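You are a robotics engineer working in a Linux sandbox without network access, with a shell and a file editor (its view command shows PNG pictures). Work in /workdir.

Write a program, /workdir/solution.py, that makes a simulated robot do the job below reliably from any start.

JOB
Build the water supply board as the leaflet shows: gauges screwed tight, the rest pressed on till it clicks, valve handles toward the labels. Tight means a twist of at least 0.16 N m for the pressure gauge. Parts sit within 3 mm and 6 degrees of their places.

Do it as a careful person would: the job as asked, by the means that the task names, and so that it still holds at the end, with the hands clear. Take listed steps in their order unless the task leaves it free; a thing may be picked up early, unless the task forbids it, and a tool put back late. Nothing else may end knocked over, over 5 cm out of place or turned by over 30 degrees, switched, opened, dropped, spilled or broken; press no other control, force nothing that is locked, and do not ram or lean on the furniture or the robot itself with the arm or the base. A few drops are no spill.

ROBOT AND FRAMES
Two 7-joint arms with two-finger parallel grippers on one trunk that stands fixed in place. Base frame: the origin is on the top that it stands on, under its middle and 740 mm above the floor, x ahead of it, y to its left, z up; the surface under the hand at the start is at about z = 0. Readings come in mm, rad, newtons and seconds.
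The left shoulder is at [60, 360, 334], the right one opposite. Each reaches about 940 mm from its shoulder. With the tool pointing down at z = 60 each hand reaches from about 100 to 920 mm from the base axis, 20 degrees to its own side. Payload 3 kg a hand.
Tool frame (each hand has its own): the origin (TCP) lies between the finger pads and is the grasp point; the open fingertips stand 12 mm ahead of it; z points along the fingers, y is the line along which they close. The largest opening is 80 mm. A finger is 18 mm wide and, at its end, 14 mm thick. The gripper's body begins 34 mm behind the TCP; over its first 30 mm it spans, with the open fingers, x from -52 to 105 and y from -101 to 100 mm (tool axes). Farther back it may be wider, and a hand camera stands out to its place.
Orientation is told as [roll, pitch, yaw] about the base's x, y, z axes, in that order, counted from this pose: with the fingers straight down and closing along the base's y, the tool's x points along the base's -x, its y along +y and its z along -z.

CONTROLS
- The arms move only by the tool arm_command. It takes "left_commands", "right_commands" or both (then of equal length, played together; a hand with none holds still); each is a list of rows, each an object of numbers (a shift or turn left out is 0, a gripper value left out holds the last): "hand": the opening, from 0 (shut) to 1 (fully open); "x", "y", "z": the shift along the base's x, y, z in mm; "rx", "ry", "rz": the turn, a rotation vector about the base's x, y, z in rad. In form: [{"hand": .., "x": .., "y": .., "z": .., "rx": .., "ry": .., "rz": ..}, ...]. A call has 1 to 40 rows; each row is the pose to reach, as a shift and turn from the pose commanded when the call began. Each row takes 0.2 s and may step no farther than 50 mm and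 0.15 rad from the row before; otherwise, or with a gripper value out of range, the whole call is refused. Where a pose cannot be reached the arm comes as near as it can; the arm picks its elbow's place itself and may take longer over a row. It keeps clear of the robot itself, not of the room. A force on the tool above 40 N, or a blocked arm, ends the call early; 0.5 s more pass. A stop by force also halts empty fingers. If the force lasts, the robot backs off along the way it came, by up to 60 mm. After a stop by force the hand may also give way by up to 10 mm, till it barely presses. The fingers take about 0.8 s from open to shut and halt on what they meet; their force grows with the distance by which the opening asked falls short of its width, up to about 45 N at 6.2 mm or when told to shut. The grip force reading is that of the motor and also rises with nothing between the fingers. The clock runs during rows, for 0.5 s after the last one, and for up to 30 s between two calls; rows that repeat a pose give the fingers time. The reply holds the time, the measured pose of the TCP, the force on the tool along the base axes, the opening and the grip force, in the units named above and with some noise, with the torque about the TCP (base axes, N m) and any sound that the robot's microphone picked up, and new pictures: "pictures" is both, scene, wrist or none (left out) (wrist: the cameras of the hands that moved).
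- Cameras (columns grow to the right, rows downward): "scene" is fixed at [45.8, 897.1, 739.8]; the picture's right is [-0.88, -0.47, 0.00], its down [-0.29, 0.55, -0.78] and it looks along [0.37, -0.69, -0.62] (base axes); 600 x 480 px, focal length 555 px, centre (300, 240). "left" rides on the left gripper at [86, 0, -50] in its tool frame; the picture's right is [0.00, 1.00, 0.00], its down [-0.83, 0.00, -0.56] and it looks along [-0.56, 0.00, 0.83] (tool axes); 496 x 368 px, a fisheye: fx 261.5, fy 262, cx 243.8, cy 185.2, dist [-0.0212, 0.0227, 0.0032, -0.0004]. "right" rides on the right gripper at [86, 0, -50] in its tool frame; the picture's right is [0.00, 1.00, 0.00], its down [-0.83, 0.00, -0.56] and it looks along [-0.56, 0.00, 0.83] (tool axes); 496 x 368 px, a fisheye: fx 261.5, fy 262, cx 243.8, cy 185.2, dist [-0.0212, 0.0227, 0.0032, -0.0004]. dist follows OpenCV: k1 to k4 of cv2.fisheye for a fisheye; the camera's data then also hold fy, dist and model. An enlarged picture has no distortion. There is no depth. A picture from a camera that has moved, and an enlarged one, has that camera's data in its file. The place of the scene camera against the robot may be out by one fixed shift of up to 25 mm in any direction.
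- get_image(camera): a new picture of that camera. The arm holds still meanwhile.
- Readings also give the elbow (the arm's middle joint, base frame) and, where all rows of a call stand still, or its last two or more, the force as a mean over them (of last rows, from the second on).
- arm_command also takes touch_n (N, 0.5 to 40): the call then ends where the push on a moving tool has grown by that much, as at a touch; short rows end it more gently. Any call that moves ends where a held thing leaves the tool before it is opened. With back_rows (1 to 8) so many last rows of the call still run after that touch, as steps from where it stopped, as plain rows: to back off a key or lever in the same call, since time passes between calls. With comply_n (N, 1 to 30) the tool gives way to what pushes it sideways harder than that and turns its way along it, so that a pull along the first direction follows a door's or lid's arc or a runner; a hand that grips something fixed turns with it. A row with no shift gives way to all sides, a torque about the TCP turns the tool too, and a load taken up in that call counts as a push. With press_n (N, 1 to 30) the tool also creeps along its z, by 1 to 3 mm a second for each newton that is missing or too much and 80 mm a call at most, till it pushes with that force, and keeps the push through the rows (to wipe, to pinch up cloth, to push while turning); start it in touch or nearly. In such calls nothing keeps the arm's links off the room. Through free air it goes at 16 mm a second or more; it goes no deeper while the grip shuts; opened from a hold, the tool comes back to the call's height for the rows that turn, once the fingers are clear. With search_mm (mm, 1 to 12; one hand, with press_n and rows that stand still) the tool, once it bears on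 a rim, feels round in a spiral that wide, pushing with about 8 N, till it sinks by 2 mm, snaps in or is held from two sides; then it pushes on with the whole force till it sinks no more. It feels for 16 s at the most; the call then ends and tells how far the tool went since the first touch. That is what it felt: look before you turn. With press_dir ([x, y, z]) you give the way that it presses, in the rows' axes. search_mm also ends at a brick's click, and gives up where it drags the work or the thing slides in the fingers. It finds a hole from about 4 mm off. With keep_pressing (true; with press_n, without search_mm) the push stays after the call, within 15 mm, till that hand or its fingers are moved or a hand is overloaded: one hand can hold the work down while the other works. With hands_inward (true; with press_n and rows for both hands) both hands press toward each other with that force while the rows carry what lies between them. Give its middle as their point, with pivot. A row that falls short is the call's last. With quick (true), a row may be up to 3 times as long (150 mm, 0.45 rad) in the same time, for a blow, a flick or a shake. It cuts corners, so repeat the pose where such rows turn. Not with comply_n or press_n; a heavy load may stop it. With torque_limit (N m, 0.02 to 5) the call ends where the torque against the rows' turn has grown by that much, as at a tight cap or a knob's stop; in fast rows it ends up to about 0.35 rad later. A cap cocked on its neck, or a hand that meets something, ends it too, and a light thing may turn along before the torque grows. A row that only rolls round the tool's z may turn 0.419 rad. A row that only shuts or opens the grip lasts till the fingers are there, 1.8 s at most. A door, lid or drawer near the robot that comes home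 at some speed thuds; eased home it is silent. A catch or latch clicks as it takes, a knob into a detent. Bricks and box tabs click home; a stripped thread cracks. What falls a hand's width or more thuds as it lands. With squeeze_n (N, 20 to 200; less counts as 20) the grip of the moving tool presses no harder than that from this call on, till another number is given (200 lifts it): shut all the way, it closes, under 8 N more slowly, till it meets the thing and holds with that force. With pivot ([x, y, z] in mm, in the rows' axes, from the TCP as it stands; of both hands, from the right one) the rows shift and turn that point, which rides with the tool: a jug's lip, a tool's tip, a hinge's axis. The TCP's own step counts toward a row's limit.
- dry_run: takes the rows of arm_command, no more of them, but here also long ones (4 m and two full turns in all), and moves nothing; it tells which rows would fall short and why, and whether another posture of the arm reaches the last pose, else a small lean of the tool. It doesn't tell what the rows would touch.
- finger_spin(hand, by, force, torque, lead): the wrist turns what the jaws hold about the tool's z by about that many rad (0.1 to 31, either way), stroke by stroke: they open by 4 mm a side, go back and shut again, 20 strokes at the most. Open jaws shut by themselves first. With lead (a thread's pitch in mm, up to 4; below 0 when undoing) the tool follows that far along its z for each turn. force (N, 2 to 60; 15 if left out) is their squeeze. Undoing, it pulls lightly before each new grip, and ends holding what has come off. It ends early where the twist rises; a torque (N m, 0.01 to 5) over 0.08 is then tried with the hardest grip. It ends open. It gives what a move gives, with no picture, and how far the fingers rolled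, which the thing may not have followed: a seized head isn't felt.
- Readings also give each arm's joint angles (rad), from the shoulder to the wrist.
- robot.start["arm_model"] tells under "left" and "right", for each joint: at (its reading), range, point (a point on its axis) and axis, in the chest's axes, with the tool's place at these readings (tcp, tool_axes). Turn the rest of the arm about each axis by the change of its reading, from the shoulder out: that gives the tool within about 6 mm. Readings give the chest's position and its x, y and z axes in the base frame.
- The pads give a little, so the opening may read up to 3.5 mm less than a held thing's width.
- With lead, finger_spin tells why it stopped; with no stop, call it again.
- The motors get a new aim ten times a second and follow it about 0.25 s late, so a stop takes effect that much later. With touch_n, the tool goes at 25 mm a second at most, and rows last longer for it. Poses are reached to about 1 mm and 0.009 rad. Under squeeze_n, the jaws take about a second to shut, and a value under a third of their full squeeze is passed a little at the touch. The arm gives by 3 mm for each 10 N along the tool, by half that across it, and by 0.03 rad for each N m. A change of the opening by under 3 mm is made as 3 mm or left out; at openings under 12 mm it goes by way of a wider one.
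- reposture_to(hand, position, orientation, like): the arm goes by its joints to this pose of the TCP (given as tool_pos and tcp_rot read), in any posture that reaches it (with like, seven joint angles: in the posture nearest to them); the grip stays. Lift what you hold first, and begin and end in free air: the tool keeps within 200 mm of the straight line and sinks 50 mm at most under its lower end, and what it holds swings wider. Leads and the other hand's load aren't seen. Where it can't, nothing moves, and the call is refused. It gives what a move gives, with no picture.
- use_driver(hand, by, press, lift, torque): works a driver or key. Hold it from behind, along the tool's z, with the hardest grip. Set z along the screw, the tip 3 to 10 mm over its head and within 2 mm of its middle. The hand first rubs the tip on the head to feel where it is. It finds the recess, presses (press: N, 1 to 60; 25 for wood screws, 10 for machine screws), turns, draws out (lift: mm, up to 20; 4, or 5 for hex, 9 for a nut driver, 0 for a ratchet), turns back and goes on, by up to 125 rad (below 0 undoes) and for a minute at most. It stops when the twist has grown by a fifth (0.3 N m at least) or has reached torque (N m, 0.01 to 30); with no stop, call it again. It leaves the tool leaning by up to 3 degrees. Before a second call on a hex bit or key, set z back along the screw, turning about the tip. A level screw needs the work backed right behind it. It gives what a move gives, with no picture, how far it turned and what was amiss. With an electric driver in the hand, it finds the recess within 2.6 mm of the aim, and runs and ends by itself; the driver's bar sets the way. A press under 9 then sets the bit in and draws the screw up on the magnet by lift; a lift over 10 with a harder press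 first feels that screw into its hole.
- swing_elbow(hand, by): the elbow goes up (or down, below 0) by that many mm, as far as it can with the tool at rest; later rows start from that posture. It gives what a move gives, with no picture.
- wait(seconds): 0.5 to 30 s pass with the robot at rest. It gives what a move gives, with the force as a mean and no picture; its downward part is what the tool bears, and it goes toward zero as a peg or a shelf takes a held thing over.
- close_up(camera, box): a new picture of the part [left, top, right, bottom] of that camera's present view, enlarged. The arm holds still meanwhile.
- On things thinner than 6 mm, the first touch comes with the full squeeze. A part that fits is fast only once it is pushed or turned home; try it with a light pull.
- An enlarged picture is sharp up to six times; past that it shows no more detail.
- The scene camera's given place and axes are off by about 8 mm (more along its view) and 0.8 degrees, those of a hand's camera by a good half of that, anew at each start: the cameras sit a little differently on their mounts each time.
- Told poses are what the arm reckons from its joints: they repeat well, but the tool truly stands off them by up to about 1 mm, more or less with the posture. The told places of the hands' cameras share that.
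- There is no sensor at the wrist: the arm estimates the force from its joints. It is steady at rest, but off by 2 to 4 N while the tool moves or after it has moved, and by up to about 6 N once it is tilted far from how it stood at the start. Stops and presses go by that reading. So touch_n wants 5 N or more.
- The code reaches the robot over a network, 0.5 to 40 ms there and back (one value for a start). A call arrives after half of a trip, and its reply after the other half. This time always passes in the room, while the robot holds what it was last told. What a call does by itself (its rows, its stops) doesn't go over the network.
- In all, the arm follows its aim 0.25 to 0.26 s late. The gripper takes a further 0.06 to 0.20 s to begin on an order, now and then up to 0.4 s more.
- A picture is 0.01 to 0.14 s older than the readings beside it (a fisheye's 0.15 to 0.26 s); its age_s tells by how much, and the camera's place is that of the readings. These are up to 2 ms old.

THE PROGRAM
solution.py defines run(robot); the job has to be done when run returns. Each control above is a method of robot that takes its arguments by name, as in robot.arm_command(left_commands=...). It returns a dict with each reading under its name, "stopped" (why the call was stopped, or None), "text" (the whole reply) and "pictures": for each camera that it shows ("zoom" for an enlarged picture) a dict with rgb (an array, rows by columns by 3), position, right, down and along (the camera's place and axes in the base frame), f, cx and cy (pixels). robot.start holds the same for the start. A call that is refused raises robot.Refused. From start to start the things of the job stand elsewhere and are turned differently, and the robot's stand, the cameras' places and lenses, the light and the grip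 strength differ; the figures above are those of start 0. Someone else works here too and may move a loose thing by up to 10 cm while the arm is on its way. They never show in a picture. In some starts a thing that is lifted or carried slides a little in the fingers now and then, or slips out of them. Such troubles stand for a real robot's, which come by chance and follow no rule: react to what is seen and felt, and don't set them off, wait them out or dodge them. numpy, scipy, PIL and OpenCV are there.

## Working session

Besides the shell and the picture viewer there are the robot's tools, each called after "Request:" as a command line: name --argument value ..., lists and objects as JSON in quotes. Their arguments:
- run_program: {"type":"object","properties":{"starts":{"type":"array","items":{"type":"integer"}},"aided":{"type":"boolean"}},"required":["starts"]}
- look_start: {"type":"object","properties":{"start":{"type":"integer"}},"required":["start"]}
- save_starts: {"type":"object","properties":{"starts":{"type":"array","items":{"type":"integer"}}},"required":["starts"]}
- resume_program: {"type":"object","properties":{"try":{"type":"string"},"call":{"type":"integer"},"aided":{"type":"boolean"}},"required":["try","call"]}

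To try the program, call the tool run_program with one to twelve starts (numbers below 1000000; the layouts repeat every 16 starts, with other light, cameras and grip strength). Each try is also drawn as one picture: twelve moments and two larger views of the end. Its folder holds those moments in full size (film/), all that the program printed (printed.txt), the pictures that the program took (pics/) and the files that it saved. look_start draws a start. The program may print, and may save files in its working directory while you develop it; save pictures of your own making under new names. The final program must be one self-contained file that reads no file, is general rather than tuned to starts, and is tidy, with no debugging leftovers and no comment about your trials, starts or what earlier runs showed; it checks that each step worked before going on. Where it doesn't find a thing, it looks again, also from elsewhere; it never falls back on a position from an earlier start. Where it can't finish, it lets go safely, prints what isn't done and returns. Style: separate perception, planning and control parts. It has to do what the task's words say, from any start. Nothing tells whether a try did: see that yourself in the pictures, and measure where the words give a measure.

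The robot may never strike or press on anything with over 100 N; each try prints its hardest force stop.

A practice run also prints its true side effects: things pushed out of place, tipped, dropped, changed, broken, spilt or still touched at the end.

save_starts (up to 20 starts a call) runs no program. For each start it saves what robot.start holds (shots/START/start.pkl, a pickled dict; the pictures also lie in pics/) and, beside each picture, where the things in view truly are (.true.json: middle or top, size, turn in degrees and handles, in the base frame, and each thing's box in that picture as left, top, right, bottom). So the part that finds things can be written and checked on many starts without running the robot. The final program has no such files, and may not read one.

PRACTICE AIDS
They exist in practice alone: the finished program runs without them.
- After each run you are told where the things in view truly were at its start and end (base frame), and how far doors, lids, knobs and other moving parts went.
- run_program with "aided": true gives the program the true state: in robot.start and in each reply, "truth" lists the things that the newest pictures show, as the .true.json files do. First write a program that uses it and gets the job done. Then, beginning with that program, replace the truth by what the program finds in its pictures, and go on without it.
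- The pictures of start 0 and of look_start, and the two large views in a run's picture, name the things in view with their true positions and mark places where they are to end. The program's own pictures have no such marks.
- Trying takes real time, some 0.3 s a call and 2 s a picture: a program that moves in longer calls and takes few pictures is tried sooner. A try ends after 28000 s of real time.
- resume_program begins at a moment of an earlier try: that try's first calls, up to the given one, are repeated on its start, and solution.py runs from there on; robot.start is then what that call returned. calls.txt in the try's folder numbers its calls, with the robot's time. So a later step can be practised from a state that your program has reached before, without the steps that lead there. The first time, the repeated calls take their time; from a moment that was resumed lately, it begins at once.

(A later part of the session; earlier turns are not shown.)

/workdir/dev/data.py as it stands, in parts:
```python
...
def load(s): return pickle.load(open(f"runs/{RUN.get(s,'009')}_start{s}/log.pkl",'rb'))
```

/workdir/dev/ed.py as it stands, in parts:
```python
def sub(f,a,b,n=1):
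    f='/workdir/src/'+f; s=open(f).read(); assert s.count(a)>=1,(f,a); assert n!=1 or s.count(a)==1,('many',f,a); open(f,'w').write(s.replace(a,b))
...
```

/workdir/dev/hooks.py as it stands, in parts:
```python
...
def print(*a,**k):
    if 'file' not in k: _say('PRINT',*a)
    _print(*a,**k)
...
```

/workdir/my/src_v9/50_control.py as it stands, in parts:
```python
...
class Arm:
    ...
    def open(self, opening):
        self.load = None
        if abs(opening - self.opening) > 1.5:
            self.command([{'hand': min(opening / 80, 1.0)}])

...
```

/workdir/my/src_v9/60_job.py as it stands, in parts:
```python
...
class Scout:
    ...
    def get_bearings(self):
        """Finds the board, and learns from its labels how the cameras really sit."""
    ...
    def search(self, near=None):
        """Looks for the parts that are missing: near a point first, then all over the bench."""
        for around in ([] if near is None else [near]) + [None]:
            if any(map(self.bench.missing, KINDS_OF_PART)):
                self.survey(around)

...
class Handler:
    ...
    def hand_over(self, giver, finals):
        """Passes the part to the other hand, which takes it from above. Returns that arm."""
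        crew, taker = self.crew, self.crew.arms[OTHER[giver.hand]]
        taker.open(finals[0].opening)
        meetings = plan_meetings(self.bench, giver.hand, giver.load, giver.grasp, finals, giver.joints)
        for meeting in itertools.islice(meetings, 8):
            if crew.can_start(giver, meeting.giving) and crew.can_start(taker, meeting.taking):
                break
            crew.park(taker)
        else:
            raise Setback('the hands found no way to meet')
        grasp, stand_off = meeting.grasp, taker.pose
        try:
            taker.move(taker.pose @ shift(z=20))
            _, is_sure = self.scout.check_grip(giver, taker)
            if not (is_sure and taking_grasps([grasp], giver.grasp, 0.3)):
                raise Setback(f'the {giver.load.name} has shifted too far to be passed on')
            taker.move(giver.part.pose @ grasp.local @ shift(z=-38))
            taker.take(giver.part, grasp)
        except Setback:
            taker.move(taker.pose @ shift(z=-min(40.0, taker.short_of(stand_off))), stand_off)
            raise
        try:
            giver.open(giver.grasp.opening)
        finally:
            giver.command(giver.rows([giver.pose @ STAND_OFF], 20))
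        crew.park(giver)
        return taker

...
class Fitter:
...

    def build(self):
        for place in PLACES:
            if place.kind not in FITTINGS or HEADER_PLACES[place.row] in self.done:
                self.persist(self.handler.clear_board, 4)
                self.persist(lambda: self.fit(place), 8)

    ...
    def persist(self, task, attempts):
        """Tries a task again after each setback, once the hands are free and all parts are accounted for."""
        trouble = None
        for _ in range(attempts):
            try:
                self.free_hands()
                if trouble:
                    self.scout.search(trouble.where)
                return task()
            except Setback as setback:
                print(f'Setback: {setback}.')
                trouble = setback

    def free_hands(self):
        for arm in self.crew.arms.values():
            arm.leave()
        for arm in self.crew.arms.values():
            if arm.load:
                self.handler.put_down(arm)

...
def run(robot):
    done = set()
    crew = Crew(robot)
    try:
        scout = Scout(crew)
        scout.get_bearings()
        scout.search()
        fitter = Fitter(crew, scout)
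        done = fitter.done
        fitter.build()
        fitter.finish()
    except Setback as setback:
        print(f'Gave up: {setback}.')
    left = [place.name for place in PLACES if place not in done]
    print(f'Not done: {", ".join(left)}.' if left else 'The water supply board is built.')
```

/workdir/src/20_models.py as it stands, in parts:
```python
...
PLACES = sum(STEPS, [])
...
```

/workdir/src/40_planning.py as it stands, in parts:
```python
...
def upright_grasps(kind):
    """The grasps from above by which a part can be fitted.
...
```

```bash
cd /workdir; cp my/src_v9/40_planning.py src/40_planning.py; diff -r src my/src_v9; grep -n "fetch\|make_room\|put_down\|hand_over\|clear_board" runs/036_start78/log.txt | wc -l; python dev/lg.py 036_start74 880 935 200
```

```text
diff -r src/20_models.py my/src_v9/20_models.py
182c182
< # The bench in the board's frame. The leaflet is a plinth, a sheet and its prop, with room for how they may stand.
---
> # The bench in the board's frame: the leaflet on its plinth, with room for how it may stand on it.
185,187c185,186
< LEAFLET = Body([block('grey', (205, 415), (-225, 225), (0, 63)),
<                 block('grey', (-12, 18), (-228, 228), (0, 305)).moved(shift(221, 0, 62) @ turn(EY, 31 * DEG)),
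<                 block('grey', (-10, 110), (-170, 170), (0, 300)).moved(shift(221, 0, 62) @ turn(EY, 27 * DEG))])
---
> LEAFLET = Body([block('grey', (205, 415), (-225, 225), (0, 61))]
>                + [block('grey', (-10, 110), (-228, 228), (0, 300)).moved(shift(221, 0, 62) @ turn(EY, 27 * DEG))])
42
880 2608s    inspect L blue valve on stub 4 of the blue header = ([224.6 -287.2 72.9]t0 [224.7 -287.4 73.5]t0) err[0.6 -0.3 -0.2] tilt 0/0 turn -88.0 askew 1.5 high 0.6 #66
880 2608s    push_home L blue valve on stub 4 of the blue header [224.7 -287.4 73.5]t0
883 2612s     feel L [224.7 -287.4 160.5]t0 = 3.64 at [224.6 -287.6 164.1] F[1.4 0 1.8] w0.0
884 2615s      [arm_command] heard: snap
884 2615s     press L 30 2 at [224.7 -288.5 162.7] F[-2.8 12.7 31.2] w0.0
892 2623s    inspect L blue valve on stub 4 of the blue header = ([224.6 -287.2 72.9]t0 [224.5 -287.1 72.4]t0) err[0.6 -0.2 0.8] tilt 0/0 turn -88.0 askew 1.3 high -0.5 #67
893 2624s   clear_board
893 2624s   fit red valve on stub 1 of the red header
893 2624s    fetch red valve on stub 1 of the red header
893 2628s     examine <red valve [43, 79, 15] t94> L
899 2643s     = <red valve [44, 78, 15] t94> err[0.8 -0.6 0] tilt 94/94 c0.88
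899 2643s     pick_up
900 2656s      travel failed L [1.9 -0.4 -0.7 2.8 0 1 -0.6] [0.6 -0.7 1.6 2.9 -2.5 -0.1 0.7]
900 2660s      travel failed L [1.9 -0.4 -0.7 2.8 0 1 -0.6] [0.7 -0.6 1.3 2.8 -2.8 -0.2 -2.4]
900 2664s      travel failed L [1.9 -0.4 -0.7 2.8 0 1 -0.6] [0.7 -1 1.7 2.6 -2.5 -0.5 1]
900 2668s      travel failed L [1.9 -0.4 -0.7 2.8 0 1 -0.6] [0.6 -0.9 1.7 2.7 -2.4 -0.4 0.9]
901 2684s      travel failed L [1.9 -0.4 -0.7 2.8 0 1 -0.6] [0.6 -0.7 1.6 2.9 -2.5 -0.1 0.7]
902 2691s      travel failed L [1.9 -0.4 -0.7 2.8 0 1 -0.6] [0.6 -0.9 1.7 2.7 -2.4 -0.4 0.9]
902 2691s     make_room <red valve [44, 78, 15] t94>
902 2692s      pick_up
912 2707s       recheck R <red valve [44, 78, 15] t94> err[2.2 2.1 0.2] tilt 94/94 #67 s0.93 d[1.3 2.6 0.2] r[0 0 0]
914 2710s        feel R [34.6 73 32.3]t37 = 0.45 at [35 73 32.1] F[-2.1 -1 3.6] w23.6
915 2711s       take R <red valve [45, 81, 15] t94> side w12+12 at[24.7 -13.2 35] m2.4 at [35 73 32.1] F[-2.4 -0.6 3.7] w12.0
916 2713s      put_down R
917 2714s       check_grip R = ( True) side w12+12 at[24.4 -13.5 34.8] m2.4 err[2 1.5 0.3] tilt 94/94 #68 s0.95 d[0 -0.4 -0.2] r[-0.1 0 -0.1]
927 2748s       feel R [397.6 -519 24.6]t29 = 7.70 at [397.5 -519.4 32.3] F[-0.9 0.7 2] w12.0
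929 2752s     examine <red valve [598, 108, 15] t94> L
```

```bash
cd /workdir; python - <<'E'
exec(open('/workdir/dev/ed.py').read())
sub('60_job.py',"taker.open(finals[0].opening)","taker.open(upright_grasps(giver.load)[0].opening)")
sub('60_job.py',"""    def build(self):
        for place in PLACES:""","""    def build(self):
        self.persist(self.scout.search, 3)
        for place in PLACES:""")
sub('60_job.py',"""        scout.get_bearings()
        scout.search()
""","""        scout.get_bearings()
""")
sub('60_job.py','''        """Tries a task again after each setback, once the hands are free and all parts are accounted for."""
        trouble = None
        for _ in range(attempts):
            try:
                self.free_hands()
                if trouble:
                    self.scout.search(trouble.where)
                return task()
            except Setback as setback:
                print(f'Setback: {setback}.')
                trouble = setback
''','''        """Tries a task again after each setback, once the hands are free and all parts are accounted for.

        A fit or a plan that breaks down numerically counts as a setback too.
        """
        where = None
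        for attempt in range(attempts):
            try:
                self.free_hands()
                if attempt:
                    self.scout.search(where)
                return task()
            except (Setback, ValueError, cv2.error) as setback:
                print(f'Setback: {setback}.')
                where = getattr(setback, 'where', None)
''')
E
grep -h " screw " runs/036_start*/log.txt runs/034_start*/log.txt | sed 's/.* = (\(.*\)) at.*/\1/' | sort -n | uniq -c | awk '{printf "%s:%s,%s ", $1,$2,$3}'; echo; grep -h "heard" runs/036_start*/log.txt | sed 's/.*heard: //' | cut -c1-30 | sort | uniq -c; grep -h "finger_spin" runs/036_start64/log.txt | cut -c1-420
```

```text
1:18.01,True 4:18.19,True 1:18.34,True 3:18.36,True 1:18.45,True 2:18.50,True 3:18.52,True 7:18.54,True 1:18.59,True 2:18.61,True 1:18.62,True 4:18.69,True 1:18.71,True 3:18.75,True 2:18.78,True 4:18.80,True 1:18.83,True 1:19.04,True 1:19.15,True 2:19.29,True 1:19.44,True 1:19.76,True 1:20.79,True 
      3 pop
    117 snap
      2 snap | stops so far: 1, the ha
      1 snap, snap
      1 thud
 482   774  1771     [finger_spin] stops so far: 1, the hardest at 40 N | fingers rolled: 17.279 | strokes: 7
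 483   801  1800     [finger_spin] stopped: the twist at the wrist rose to the torque asked for stops so far: 1, the hardest at 40 N | fingers rolled: 1.553 | strokes: 3 | stopped: the twist at the wrist rose to the torque asked for
 668  1135  2179     [finger_spin] stops so far: 1, the hardest at 40 N | fingers rolled: 18.5 | strokes: 7
 669  1159  2201     [finger_spin] stopped: the twist at the wrist rose to the torque asked for stops so far: 1, the hardest at 40 N | fingers rolled: 0.035 | strokes: 2 | stopped: the twist at the wrist rose to the torque asked for
```

```bash
cd /workdir; grep -h -B6 -A5 -E "heard: (pop|snap, snap)" runs/036_start*/log.txt | grep -v "changed by as much" | cut -c1-190; grep -c "heard: .*pop" runs/03[2346]*/log.txt | grep -v ":0"
```

```text
 433   644  1604     check_grip right = ( True) UP w24+12 at[-0.   1.9 22.9] m10.0 err[ 0.3 -0.8  1. ] tilt 0/1 #19 s0.75 d[ 0.  -1.9  1.1] r[0. 0. 0.]
 433   644  1604    sight_seat right end stop on stub 2 of the blue header = [ 274.1 -116.5   72.2]t0 off[ 0.3 -0.3  0. ] #20 s0.92 d[ 0.3 -0.3  0. ] r[ 0.  0. -0.]
 436   649  1612    feel right [ 274.1 -114.6   93.1]t0 = 8.07 at [ 274.4 -115.1  101.1] F[-1.1 -1.3  0.4] w23.4
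 437   652  1618    [arm_command] heard: snap
 437   652  1618   press right 22 2 = None at [ 274.1 -115.3   94.8] F[-10.9 -12.7  25.7] w23.4
 438   652  1620    [arm_command] heard: pop
 438   652  1620   ease right = None at [ 274.3 -115.    97.8] F[-1.7 -4.2  0.3] w23.4
 441   654  1623   inspect right end stop on stub 2 of the blue header = ([ 273.9 -116.6   72.2]t0 [ 274.4 -116.7   73. ]t0) err[-0.1  0.4 -1.4] tilt 0/0 askew -0.0 high 0.8 #22
 442   656  1623  clear_board
 442   656  1623  fit gauge on the blue header
 442   656  1623   fetch gauge on the blue header
--
 385   557  1571     check_grip right = ( True) UP w24+12 at[-0.6 -0.  25.4] m10.0 err[ 0.4 -1.1  0.6] tilt 0/1 #16 s0.81 d[ 0.3 -0.5 -1.4] r[-0. -0. -0.]
 385   557  1571    sight_seat right end stop on stub 2 of the blue header = [ 273.7 -117.3   72.8]t0 off[-0.1  0.5  0. ] #17 s0.86 d[-0.1  0.5  0. ] r[ 0.  0. -0.]
 388   562  1579    feel right [ 273.4 -116.9   96.2]t0 = 2.78 at [ 273.9 -117.2   98.9] F[-2.2  0.5  4.7] w23.4
 389   565  1583    [arm_command] heard: snap
 389   565  1583   press right 22 2 = None at [ 273.7 -117.    96.7] F[-11.6  -7.6  25.9] w23.4
 390   566  1584    [arm_command] heard: pop
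 390   566  1584   ease right = None at [ 273.7 -116.8   99.7] F[-2.  -0.3  0.6] w23.4
 393   568  1587   inspect right end stop on stub 2 of the blue header = ([ 273.6 -116.4   72.8]t0 [ 274.  -116.4   72.7]t0) err[-0.4  0.6 -0.8] tilt 0/0 askew -0.0 high -0.1 #19
 394   569  1587  clear_board
 394   569  1587  fit gauge on the blue header
 394   569  1587   fetch gauge on the blue header
--
 690  1093  2227   [dry_run] every row is in reach: 
 691  1094  2228   set_on left gauge on the red header
 692  1094  2229     check_grip left = ( True) UP w48+12 at[-0.  -0.6 34.2] m10.0 err[ 1.8 -0.9  1.5] tilt 0/5 #37 s0.52 d[-0.  -0.6  0.8] r[-0.  0.  0.]
 692  1094  2229    sight_seat left gauge on the red header = [386.7  11.9  67.3]t0 off[ 0.6 -0.   0. ] #38 s0.59 d[ 0.6 -0.   0. ] r[-0.  0.  0.]
 695  1098  2234    feel left [391.7  12.4 101.5]t0 = 9.30 at [391.3  12.3 110.8] F[-1.1 -2.4  0.2] w47.9
 698  1101  2239    feel left [386.7  12.4 101.5]t0 = 5.94 at [387.2  12.9 107.4] F[-1.2 -1.3 -4.7] w46.9
 699  1104  2243   press left 8 2 = None at [387.   11.8 106.1] F[-0.8  0.1  7.3] w46.9
 700  1104  2244   ease left = None at [386.6  11.8 106.4] F[-0.3 -1.2  2.9] w46.9
 704  1108  2248   inspect left gauge on the red header = ([386.6  12.1  67.3]t0 [386.5  11.8  72.6]t0) err[ 0.6  0.1 -4.7] tilt 0/0 askew 0.0 high 5.3 #40
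 704  1108  2248   screw_in left gauge on the red header [386.5  11.8  72.6]t0
--
1016  1670  2917    feel left [386.9 -57.4 128.2]t0 = 4.13 at [386.9 -57.3 132.3] F[-1.7 -2.   0.6] w23.1
1016  1670  2917   ease left = None at [386.9 -57.3 132.3] F[-1.7 -2.   0.6] w23.1
1019  1673  2920   inspect left red valve on stub 1 of the red header = ([386.9 -57.7  72.8]t0 [387.1 -58.1  74.9]t0) err[ 1.  -0.7 -1.3] tilt 0/0 turn -90.0 askew 0.4 high 2.2 #66
1019  1673  2920   push_home left red valve on stub 1 of the red header [387.1 -58.1  74.9]t0
1021  1675  2921    shut left = None at [387.5 -58.7 175. ] F[-1.5 -2.   0.3] w0.0
1022  1677  2923    feel left [387.1 -58.1 161.9]t0 = 3.13 at [387.5 -58.4 165. ] F[-0.9 -0.3  4.6] w0.0
1023  1680  2926     [arm_command] heard: snap, snap
1023  1680  2926    press left 30 2 = None at [387.3 -58.8 162.9] F[-7.8  4.9 29.9] w0.0
1025  1681  2928    ease left = None at [386.9 -58.2 162.7] F[-4.4 -1.2  5.9] w0.0
1030  1685  2932   inspect left red valve on stub 1 of the red header = ([385.9 -58.4  72.8]t0 [386.  -58.2  73.1]t0) err[-0.  -1.4  0.7] tilt 0/0 turn -91.0 askew 0.5 high 0.3 #67
1031  1686  2933  clear_board
1031  1686  2933  fit red valve on stub 3 of the red header
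runs/032_start40/log.txt:2
runs/033_start40/log.txt:2
runs/033_start46/log.txt:1
runs/033_start56/log.txt:1
runs/034_start62/log.txt:1
runs/034_start63/log.txt:1
runs/036_start73/log.txt:1
runs/036_start77/log.txt:2
```

```bash
cd /workdir; export OMP_NUM_THREADS=1; cat > dev/t_x1.py <<'E'
import pickle,glob,numpy as np,sys
np.set_printoptions(precision=1,suppress=True,linewidth=200)
rows=[]
for d in sorted(glob.glob('/workdir/runs/03[2346]*')):
    try: C=[c for c in pickle.load(open(d+'/job.pkl','rb'))['calls'] if c[3]]
    except Exception as e: print(d,e); continue
    rows.append((d.split('/')[-1],C))
pickle.dump(rows,open('/workdir/my/calls.pkl','wb'))
E
python dev/t_x1.py; cat > dev/t_x2.py <<'E'
import pickle,numpy as np
np.set_printoptions(precision=1,suppress=True,linewidth=200)
R=pickle.load(open('/workdir/my/calls.pkl','rb'))
def desc(c):
    n,k,a,r=c; h=next((h for h in('left','right') if h+'_commands' in a or a.get('hand')==h or a.get('camera')==h),'left'); rows=a.get(h+'_commands')
    return f"{n} {k} "+(f"{len(rows)}x{ {x:round(v,1) for x,v in rows[-1].items() if abs(v)>.05 or x=='hand'} } " if rows else '')+str({x:v for x,v in a.items() if x in('press_n','touch_n','search_mm')})+f" -> {r.get(h+'_tool_pos')} F{r.get(h+'_force')} w{r.get(h+'_grip_width')} {r.get('heard','')} {'STOP' if r.get('stopped') else ''}"
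if __name__=='__main__':
  print(len(R))
  for d,C in R:
    for i,c in enumerate(C):
        if 'pop' in str(c[3].get('heard')): print(d); print(*['   '+desc(x) for x in C[i-2:i+2]],sep='\n')
  print([list(c[3].keys()) for c in R[-1][1] if c[2].get('press_n')][0])
E
python dev/t_x2.py
```

```text
48
032_start40
   813 arm_command 2x{'z': 3.0} {} -> [385.4, 167.6, 114.3] F[-1.4, -0.5, 0.5] w47.1  
   814 arm_command 2x{'x': -1.3, 'y': -4.6, 'z': -0.2} {} -> [383.7, 163.2, 114.0] F[-0.7, 0.3, 0.1] w47.1  
   815 arm_command 5x{'x': 0.4, 'y': -0.2, 'z': -11.9} {'touch_n': 8} -> [385.2, 163.2, 105.9] F[1.5, 0.2, 0.3] w47.1 pop STOP
   816 arm_command 10x{} {'press_n': 8} -> [384.9, 163.1, 105.9] F[1.2, 3.9, 6.7] w47.1  
032_start40
   823 arm_command 2x{'hand': 0.0} {} -> [384.4, 163.1, 107.3] F[7.4, 0.2, -6.8] w47.1  
   824 arm_command 8x{} {'press_n': 8} -> [385.0, 163.2, 106.5] F[-2.2, 0.0, 8.5] w46.9  
   825 finger_spin {} -> [386.3, 162.4, 109.0] F[2.1, 2.2, -1.3] w46.7 pop STOP
   826 arm_command 1x{'hand': 0.8} {} -> [386.4, 162.4, 109.3] F[0.9, 0.7, 0.7] w59.8  
033_start40
   991 arm_command 2x{'x': -3.5, 'y': -3.5, 'z': 0.1} {} -> [385.4, 164.1, 114.3] F[-0.3, -0.9, 1.3] w47.1  
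   992 arm_command 5x{'x': 0.1, 'y': -0.4, 'z': -12.3} {'touch_n': 8} -> [385.8, 163.5, 106.1] F[-6.3, 3.6, 21.7] w47.1  STOP
   993 arm_command 10x{} {'press_n': 8} -> [386.6, 163.3, 105.9] F[-2.4, 1.4, 7.5] w47.4 pop STOP
   994 arm_command 1x{'z': np.float64(1.6)} {} -> [385.5, 163.4, 107.1] F[-1.2, -0.2, -0.1] w47.4 snap 
033_start40
   1000 arm_command 2x{'hand': 0.0} {} -> [385.0, 163.9, 106.3] F[-0.4, 0.3, 0.8] w47.1  
   1001 arm_command 8x{} {'press_n': 8} -> [385.7, 163.6, 106.3] F[-3.1, 3.8, 6.7] w47.1  STOP
   1002 finger_spin {} -> [387.6, 164.8, 113.0] F[2.0, -3.7, -0.9] w46.7 pop STOP
   1003 arm_command 1x{'hand': 0.8} {} -> [387.8, 164.7, 112.5] F[-0.4, -0.3, 1.9] w60.5  
033_start46
   522 arm_command 13x{'x': -0.3, 'y': 0.2, 'z': -31.3} {'touch_n': 8} -> [273.7, -116.5, 97.5] F[0.6, -0.7, 1.1] w23.4  STOP
   523 arm_command 10x{} {'press_n': 22} -> [273.9, -116.2, 94.6] F[-9.2, -10.1, 26.5] w23.4 snap 
   524 arm_command 1x{'z': np.float64(7.4)} {} -> [273.5, -116.2, 97.5] F[1.6, -0.6, -1.3] w23.0 pop 
   525 arm_command 1x{'hand': 0.5} {} -> [273.4, -116.4, 98.6] F[1.5, -0.6, -1.7] w36.3  
033_start56
   765 arm_command 2x{'hand': 0.0} {} -> [385.2, 164.0, 105.6] F[1.0, 0.7, -0.7] w46.8  
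   766 arm_command 8x{} {'press_n': 8} -> [385.6, 163.9, 105.3] F[6.1, 2.4, -3.1] w46.8  
   767 finger_spin {} -> [385.7, 162.6, 111.6] F[2.3, -0.5, -4.6] w46.8 pop STOP
   768 arm_command 1x{'hand': 0.8} {} -> [385.5, 162.7, 111.2] F[0.4, 1.1, -1.2] w59.8  
034_start62
   399 arm_command 13x{'x': -0.3, 'y': 0.3, 'z': -31.9} {'touch_n': 8} -> [274.4, -116.1, 99.3] F[0.5, 1.2, -0.5] w23.4  STOP
   400 arm_command 10x{} {'press_n': 22} -> [274.8, -115.8, 94.2] F[-9.2, -7.8, 26.5] w23.7 snap 
   401 arm_command 1x{'z': np.float64(7.4)} {} -> [274.7, -115.7, 97.3] F[0.1, 1.1, -1.4] w23.5 pop 
   402 arm_command 1x{'hand': 0.5} {} -> [274.7, -115.6, 97.3] F[0.2, 1.4, -0.8] w36.5  
034_start63
   231 arm_command 13x{'x': -0.1, 'y': 0.3, 'z': -31.0} {'touch_n': 8} -> [275.6, -67.0, 87.0] F[3.7, -1.8, -4.0] w15.9  STOP
   232 arm_command 10x{} {'press_n': 22} -> [275.0, -66.9, 80.6] F[-7.6, -14.1, 20.6] w15.9 snap 
   233 arm_command 1x{'z': np.float64(5.6)} {} -> [275.6, -66.1, 82.2] F[-1.7, -5.1, -4.4] w15.9 pop 
   234 arm_command 1x{'hand': 0.3} {} -> [275.7, -66.3, 82.4] F[2.1, -0.5, 0.9] w27.8  
036_start73
   436 arm_command 13x{'x': 0.3, 'z': -31.3} {'touch_n': 8} -> [274.4, -115.1, 101.1] F[-1.1, -1.3, 0.4] w23.4  STOP
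   437 arm_command 10x{} {'press_n': 22} -> [274.1, -115.3, 94.8] F[-10.9, -12.7, 25.7] w23.4 snap 
   438 arm_command 1x{'z': np.float64(7.1)} {} -> [274.3, -115.0, 97.8] F[-1.7, -4.2, 0.3] w23.4 pop 
   439 arm_command 1x{'hand': 0.5} {} -> [274.1, -114.5, 98.7] F[-1.4, -0.1, 0.7] w36.4  
036_start77
   388 arm_command 13x{'x': 0.6, 'y': -0.1, 'z': -31.9} {'touch_n': 8} -> [273.9, -117.2, 98.9] F[-2.2, 0.5, 4.7] w23.4  STOP
   389 arm_command 10x{} {'press_n': 22} -> [273.7, -117.0, 96.7] F[-11.6, -7.6, 25.9] w23.4 snap 
   390 arm_command 1x{'z': np.float64(7.2)} {} -> [273.7, -116.8, 99.7] F[-2.0, -0.3, 0.6] w23.4 pop 
   391 arm_command 1x{'hand': 0.5} {} -> [273.7, -116.8, 100.2] F[-3.1, 1.5, 0.3] w36.6  
036_start77
   696 arm_command 2x{'z': 3.0} {} -> [391.3, 12.4, 113.3] F[-1.7, -2.6, -1.7] w47.9  
   697 arm_command 2x{'x': -4.6, 'z': 0.5} {} -> [387.4, 12.7, 114.6] F[-0.5, -2.7, -2.0] w47.9  
   698 arm_command 6x{'x': -0.7, 'y': -0.3, 'z': -13.1} {'touch_n': 8} -> [387.2, 12.9, 107.4] F[-1.2, -1.3, -4.7] w46.9 pop STOP
   699 arm_command 10x{} {'press_n': 8} -> [387.0, 11.8, 106.1] F[-0.8, 0.1, 7.3] w46.9  
['stopped', 'time_s', 'left_tool_pos', 'left_tcp_rot', 'left_force', 'left_mean force', 'left_moment', 'left_grip_width', 'left_finger_force', 'left_joint angles', 'left_elbow', 'right_tool_pos', 'right_tcp_rot', 'right_force', 'right_mean force', 'right_moment', 'right_grip_width', 'right_finger_force', 'right_joint angles', 'right_elbow', "right joints allow a turn about the tool's z of", 'chest position', 'chest axes', 'heard']
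```

```bash
cd /workdir; ls; ls src dev my runs | head -150; wc -l src/*.py
```

```text
__pycache__
dev
log.txt
my
pics
runs
shots
solution.py
src
start0
dev:
cal_off.py
cases.py
data.py
ed.py
held.py
hooks.py
inject.py
j2.sh
jb.py
k1.py
lg.py
lib.py
mk.sh
odd.py
prof.py
r1.py
r2.py
sheet.py
slips.py
sumj.sh
sv.py
synth.py
t_b1.py
t_b2.py
t_b3.py
t_b4.py
t_b5.py
t_b6.py
t_b7.py
t_c1.py
t_c10.py
t_c11.py
t_c12.py
t_c2.py
t_c3.py
t_c4.py
t_c5.py
t_c6.py
t_c7.py
t_c8.py
t_c9.py
t_cal.py
t_d1.py
t_f1.py
t_g1.py
t_g10.py
t_g2.py
t_g3.py
t_g4.py
t_g5.py
t_g6.py
t_g7.py
t_g8.py
t_g9.py
t_h1.py
t_h2.py
t_h3.py
t_h4.py
t_j1.py
t_j2.py
t_j3.py
t_j4.py
t_j5.py
t_k.py
t_k1.py
t_k2.py
t_k3.py
t_k4.py
t_k5.py
t_k6.py
t_k7.py
t_l1.py
t_m1.py
t_p1.py
t_p10.py
t_p11.py
t_p2.py
t_p3.py
t_p4.py
t_p5.py
t_p6.py
t_p7.py
t_p8.py
t_p9.py
t_q1.py
t_q10.py
t_q11.py
t_q2.py
t_q3.py
t_q4.py
t_q5.py
t_q6.py
t_q7.py
t_q8.py
t_q9.py
t_r1.py
t_r2.py
t_s.py
t_u1.py
t_u10.py
t_u11.py
t_u2.py
t_u3.py
t_u4.py
t_u5.py
t_u6.py
t_u7.py
t_u8.py
t_u9.py
t_w1.py
t_w2.py
t_w3.py
t_w4.py
t_w5.py
t_w6.py
t_w7.py
t_w8.py
t_x1.py
t_x2.py
v1.py
v2.py
v3.py
x1.py
x10.py
x11.py
x12.py
x13.py
x2.py
x20.py
x3.py
x4.py
x5.py
x6.py
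x7.py
x8.py
x9.py
x_base.py
x_kin.py
x_view.py
xk.py

my:
R.pkl
R2.pkl
Ra.pkl
Rb.pkl
a.txt
b.txt
board0.pkl
    14 src/00_head.py
   185 src/10_geometry.py
   235 src/20_models.py
    87 src/25_kinematics.py
   259 src/30_vision.py
   375 src/35_perception.py
   605 src/40_planning.py
   258 src/50_control.py
   567 src/60_job.py
  2585 total
```

```bash
cd /workdir; cat src/50_control.py
```

```text
# ======================================================================================================
# Control
# ======================================================================================================

MOST_ROWS = 40


class Setback(Exception):
    """A step didn't go as planned. where is the spot that needs another look, if there is one."""

    def __init__(self, message, where=None):
        super().__init__(message)
        self.where = where


class Refusal(Setback):
    """The robot refused a call."""


class Rig:
    """The robot, its latest readings, and the number of clicks that it has heard."""

    def __init__(self, robot):
        self.robot, self.readings, self.clicks, self.arms = robot, dict(robot.start), 0, {}
        self.arms = {hand: Arm(self, hand) for hand in HANDS}

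    def call(self, control, **arguments):
        try:
            reply = getattr(self.robot, control)(**arguments)
        except self.robot.Refused as refusal:
            raise Refusal(f'{control} was refused: {refusal}') from refusal
        self.readings.update(reply)
        self.clicks += any(sound in str(reply.get('heard')) for sound in ('snap', 'click'))
        for arm in self.arms.values():
            arm.check_hold(str(reply.get('stopped')))
        return reply

    def body(self):
        return sum((arm_body(arm.hand, arm.joints) + hand_body(arm.opening).moved(arm.pose)
                    for arm in self.arms.values()), TRUNK)


class Arm:
    """One arm with its hand and camera, and the kind of part that it holds, by which grasp."""

    def __init__(self, rig, hand):
        self.rig, self.hand = rig, hand
        self.load, self.grasp = None, None
        self.trail, self.way = [], None
        self.calibration, self.chance = Calibration(), np.random.default_rng(0)
        self.lens = View(rig.call('get_image', camera=hand)['pictures'][hand], np.eye(4), self.calibration)

    def reading(self, name):
        return np.array(self.rig.readings[f'{self.hand}_{name}'], float)

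    @property
    def pose(self):
        axes = Rotation.from_euler('xyz', self.reading('tcp_rot')).as_matrix()
        return pose(self.reading('tool_pos'), axes) @ FINGERS_DOWN

    @property
    def joints(self):
        return self.reading('joint angles')

    @property
    def opening(self):
        return float(self.reading('grip_width'))

    @property
    def part(self):
        return Part(self.load, self.pose @ inverse(self.grasp.local))

    def picture(self, scenery=NOTHING):
        reply = self.rig.call('get_image', camera=self.hand)
        return View(reply['pictures'][self.hand], self.pose, self.calibration, self.rig.body() + scenery)

    def sight(self, scenery=NOTHING):
        """The camera as it now stands, without a new picture."""
        self.lens.tool, self.lens.cover = self.pose, self.rig.body() + scenery
        self.lens.update()
        return self.lens

    def close_up(self, centre, half, scenery=NOTHING):
        """A picture of all within half of a point, enlarged unless that fills the view."""
        middle = self.sight().project(centre).clip(20, self.lens.size - 20)
        radius = self.lens.focal[0] * np.arctan(half / np.linalg.norm(centre - self.lens.eye))
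        if radius > 175:
            return self.picture(scenery)
        box = np.r_[(middle - radius).clip(0, None), np.minimum(middle + radius, self.lens.size)]
        reply = self.rig.call('close_up', camera=self.hand, box=[int(round(edge)) for edge in box])
        return View(reply['pictures']['zoom'], self.pose, self.calibration, self.rig.body() + scenery)

    def check_hold(self, stopped):
        if self.load and (self.opening < 3 or f'({self.hand} hand): the held thing left' in stopped):
            lost, self.load = self.part, None
            raise Setback(f'the {lost.kind.name} slipped out of the {self.hand} hand', lost.centre)

    def command(self, rows, **options):
        return self.rig.call('arm_command', **{f'{self.hand}_commands': rows}, **options)

    def rows(self, path, step):
        """Rows that lead the tool straight through the poses, at most step apart."""
        start, rows = self.pose, []
        for a, b in zip([start, *path], path):
            move, rotation = difference(a, b)
            count = int(max(np.linalg.norm(move), 200 * np.linalg.norm(rotation)) / step) + 1
            for share in np.arange(1, count + 1) / count:
                T = pose(share * move + a[:3, 3]) @ turn(rotation, share) @ pose(axes=a[:3, :3])
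                values = np.concatenate(difference(start, T)).tolist()
                rows.append(dict(zip(('x', 'y', 'z', 'rx', 'ry', 'rz'), values)))
        return rows

    def can_follow(self, path):
        reply = self.rig.call('dry_run', **{f'{self.hand}_commands': self.rows(path, 30)})
        return not any('fall short' in key for key in reply)

    def short_of(self, T):
        return np.linalg.norm(T[:3, 3] - self.pose[:3, 3])

    def move(self, *path, step=20):
        """Goes straight through the poses in free air. A jolt as it lifts off something doesn't end that."""
        for _ in range(4):
            start, rows = self.pose, self.rows(path, step)
            stopped = self.command(rows + rows[-1:])['stopped']
            if stopped and rows[0]['z'] > 1 and self.short_of(start) < 4:
                continue
            if stopped and 'force' in stopped and rows[-1]['z'] < 1:
                raise Setback(f'the {self.hand} hand ran into something')
            if stopped or self.short_of(path[-1]) < 1.5:
                break
            path = path[-1:]
        if self.short_of(path[-1]) > 8:
            raise Setback(f'the {self.hand} hand was held up')

    def feel(self, T, force=8):
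        """Goes slowly toward a pose, till it touches something. Returns how far it stopped short."""
        self.command(self.rows([T], max(2.5, self.short_of(T) / 36)), touch_n=force)
        return self.short_of(T)

    def rise_to(self, height):
        self.move(shift(z=height - self.pose[2, 3]) @ self.pose)

    def leave(self):
        """Goes back up the way by which it came down."""
        if self.way:
            entry, over, _ = self.way.poses
            lifted = above(self.pose, max(0.0, over[2, 3] - self.pose[2, 3]))
            self.move(lifted, pose(entry[:3, 3], lifted[:3, :3]))
            self.way = None

    def travel(self, space, goal):
        """Goes by its joints to a posture. Returns whether it got there."""
        for attempt in range(4):
            route = space.route(self.joints, goal, self.chance, direct=attempt == 0)
            if route is None:
                return False
            for start, end in zip([self.joints, *route], route):
                self.trail.append(self.joints)
                if not self.swing(start, end):
                    break
            else:
                return True
        return False

    def step_back(self):
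        """Retraces its last swing. Returns whether there was one."""
        return bool(self.trail) and self.swing(self.joints, self.trail.pop())

    def swing(self, start, end):
        """Goes from one posture to another in short steps. Returns whether it could keep to that line."""
        line = np.linspace(start, end, int(np.abs(end - start).max() / 0.8) + 2)
        for last, posture in zip(line, line[1:]):
            if np.ptp(ball_centres(self.hand, np.array([self.joints, last])), axis=0).max() > 55:
                return False
            T = tool_pose(self.hand, posture)
            try:
                reply = self.rig.call('reposture_to', hand=self.hand, position=T[:3, 3].tolist(),
                                      orientation=roll_pitch_yaw(T @ FINGERS_DOWN).tolist(), like=posture.tolist())
            except Refusal:
                if not self.glide(tool_pose(self.hand, np.linspace(last, posture, 6)[1:])):
                    return False
            else:
                if reply['stopped'] and self.short_of(T) > 10:
                    raise Setback(f'the {self.hand} arm was stopped: {reply["stopped"]}')
        return True

    def glide(self, poses):
        """Leads the tool through the poses with the elbow left to the robot, if it can. Returns whether it did."""
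        path = list(poses)
        if len(self.rows(path, 29)) >= MOST_ROWS or not self.can_follow(path):
            return False
        self.move(*path, step=29)
        return True

    def open(self, opening):
        self.load = None
        if abs(opening - self.opening) > 1.5:
            self.command([{'hand': min(opening / 80, 1.0)}])

    def shut(self):
        """Shuts the fingers with their whole force."""
        self.command([{'hand': 0.0}] * 2)

    def take(self, part, grasp):
        """Feels its way to a part, and grips it."""
        T = grasp.tool(part)
        if self.feel(T) > 2.5:
            raise Setback(f'the {self.hand} hand touched something on its way to the {part.kind.name}', part.centre)
        self.shut()
        width = self.opening
        if not -3.5 < width - grasp.width < 3.5 + 24 * abs(grasp.skew):
            self.open(grasp.opening)
            raise Setback(f'the {self.hand} hand shut to {width:.0f} mm on the {part.kind.name}', part.centre)
        if width > grasp.width + 3.5:
            grasp = replace(grasp, local=inverse(part.pose) @ T, width=width, upright=False)
        self.load, self.grasp = part.kind, replace(grasp, skew=0.0, spare=12.0)

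    def let_go(self):
        """Lowers what it holds till that bears on something, lets go and rises clear."""
        start = self.pose
        self.feel(shift(z=-start[2, 3]) @ start, 10)
        self.open(self.grasp.opening)
        self.move(pose(start[:3, 3], self.pose[:3, :3]))

    def press(self, force, seconds, **options):
        """Presses straight down."""
        self.command([{'z': 0.0}] * int(seconds / 0.2), press_n=force, press_dir=[0, 0, -1], **options)

    def shove(self, depth):
        """Adds a short push to a press, for what takes more than a steady press may give."""
        self.command([{'z': -depth}, {'z': -depth}, {'z': 3.0}])

    def ease(self):
        """Takes the push off what the tool bears on."""
        for _ in range(3):
            push = self.reading('force')[2]
            if push < 6:
                return
            self.command([{'z': 0.3 * (push - 2)}])

    def screw(self, angle, torque):
        """Screws what stands between the fingers in, or out. Returns how far it turned, and whether it got tight."""
        self.load, turned = None, 0.0
        for _ in range(4):
            reply = self.rig.call('finger_spin', hand=self.hand, by=angle - turned, force=20, torque=torque,
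                                  lead=np.copysign(GAUGE_PITCH, angle))
            turned += np.copysign(float(reply.get('fingers rolled', 0)), angle)
            if reply['stopped'] or abs(turned) > abs(angle) - 0.2:
                break
        return turned, 'rose to the torque' in reply['text']

    def twist(self, angle, torque):
        """Turns slowly about the vertical, unless that takes more than the torque."""
        T = self.pose
        T[:3] = np.c_[turn(UP, angle)[:3, :3] @ T[:3, :3], T[:3, 3]]
        self.command(self.rows([T], 4), torque_limit=torque)
```

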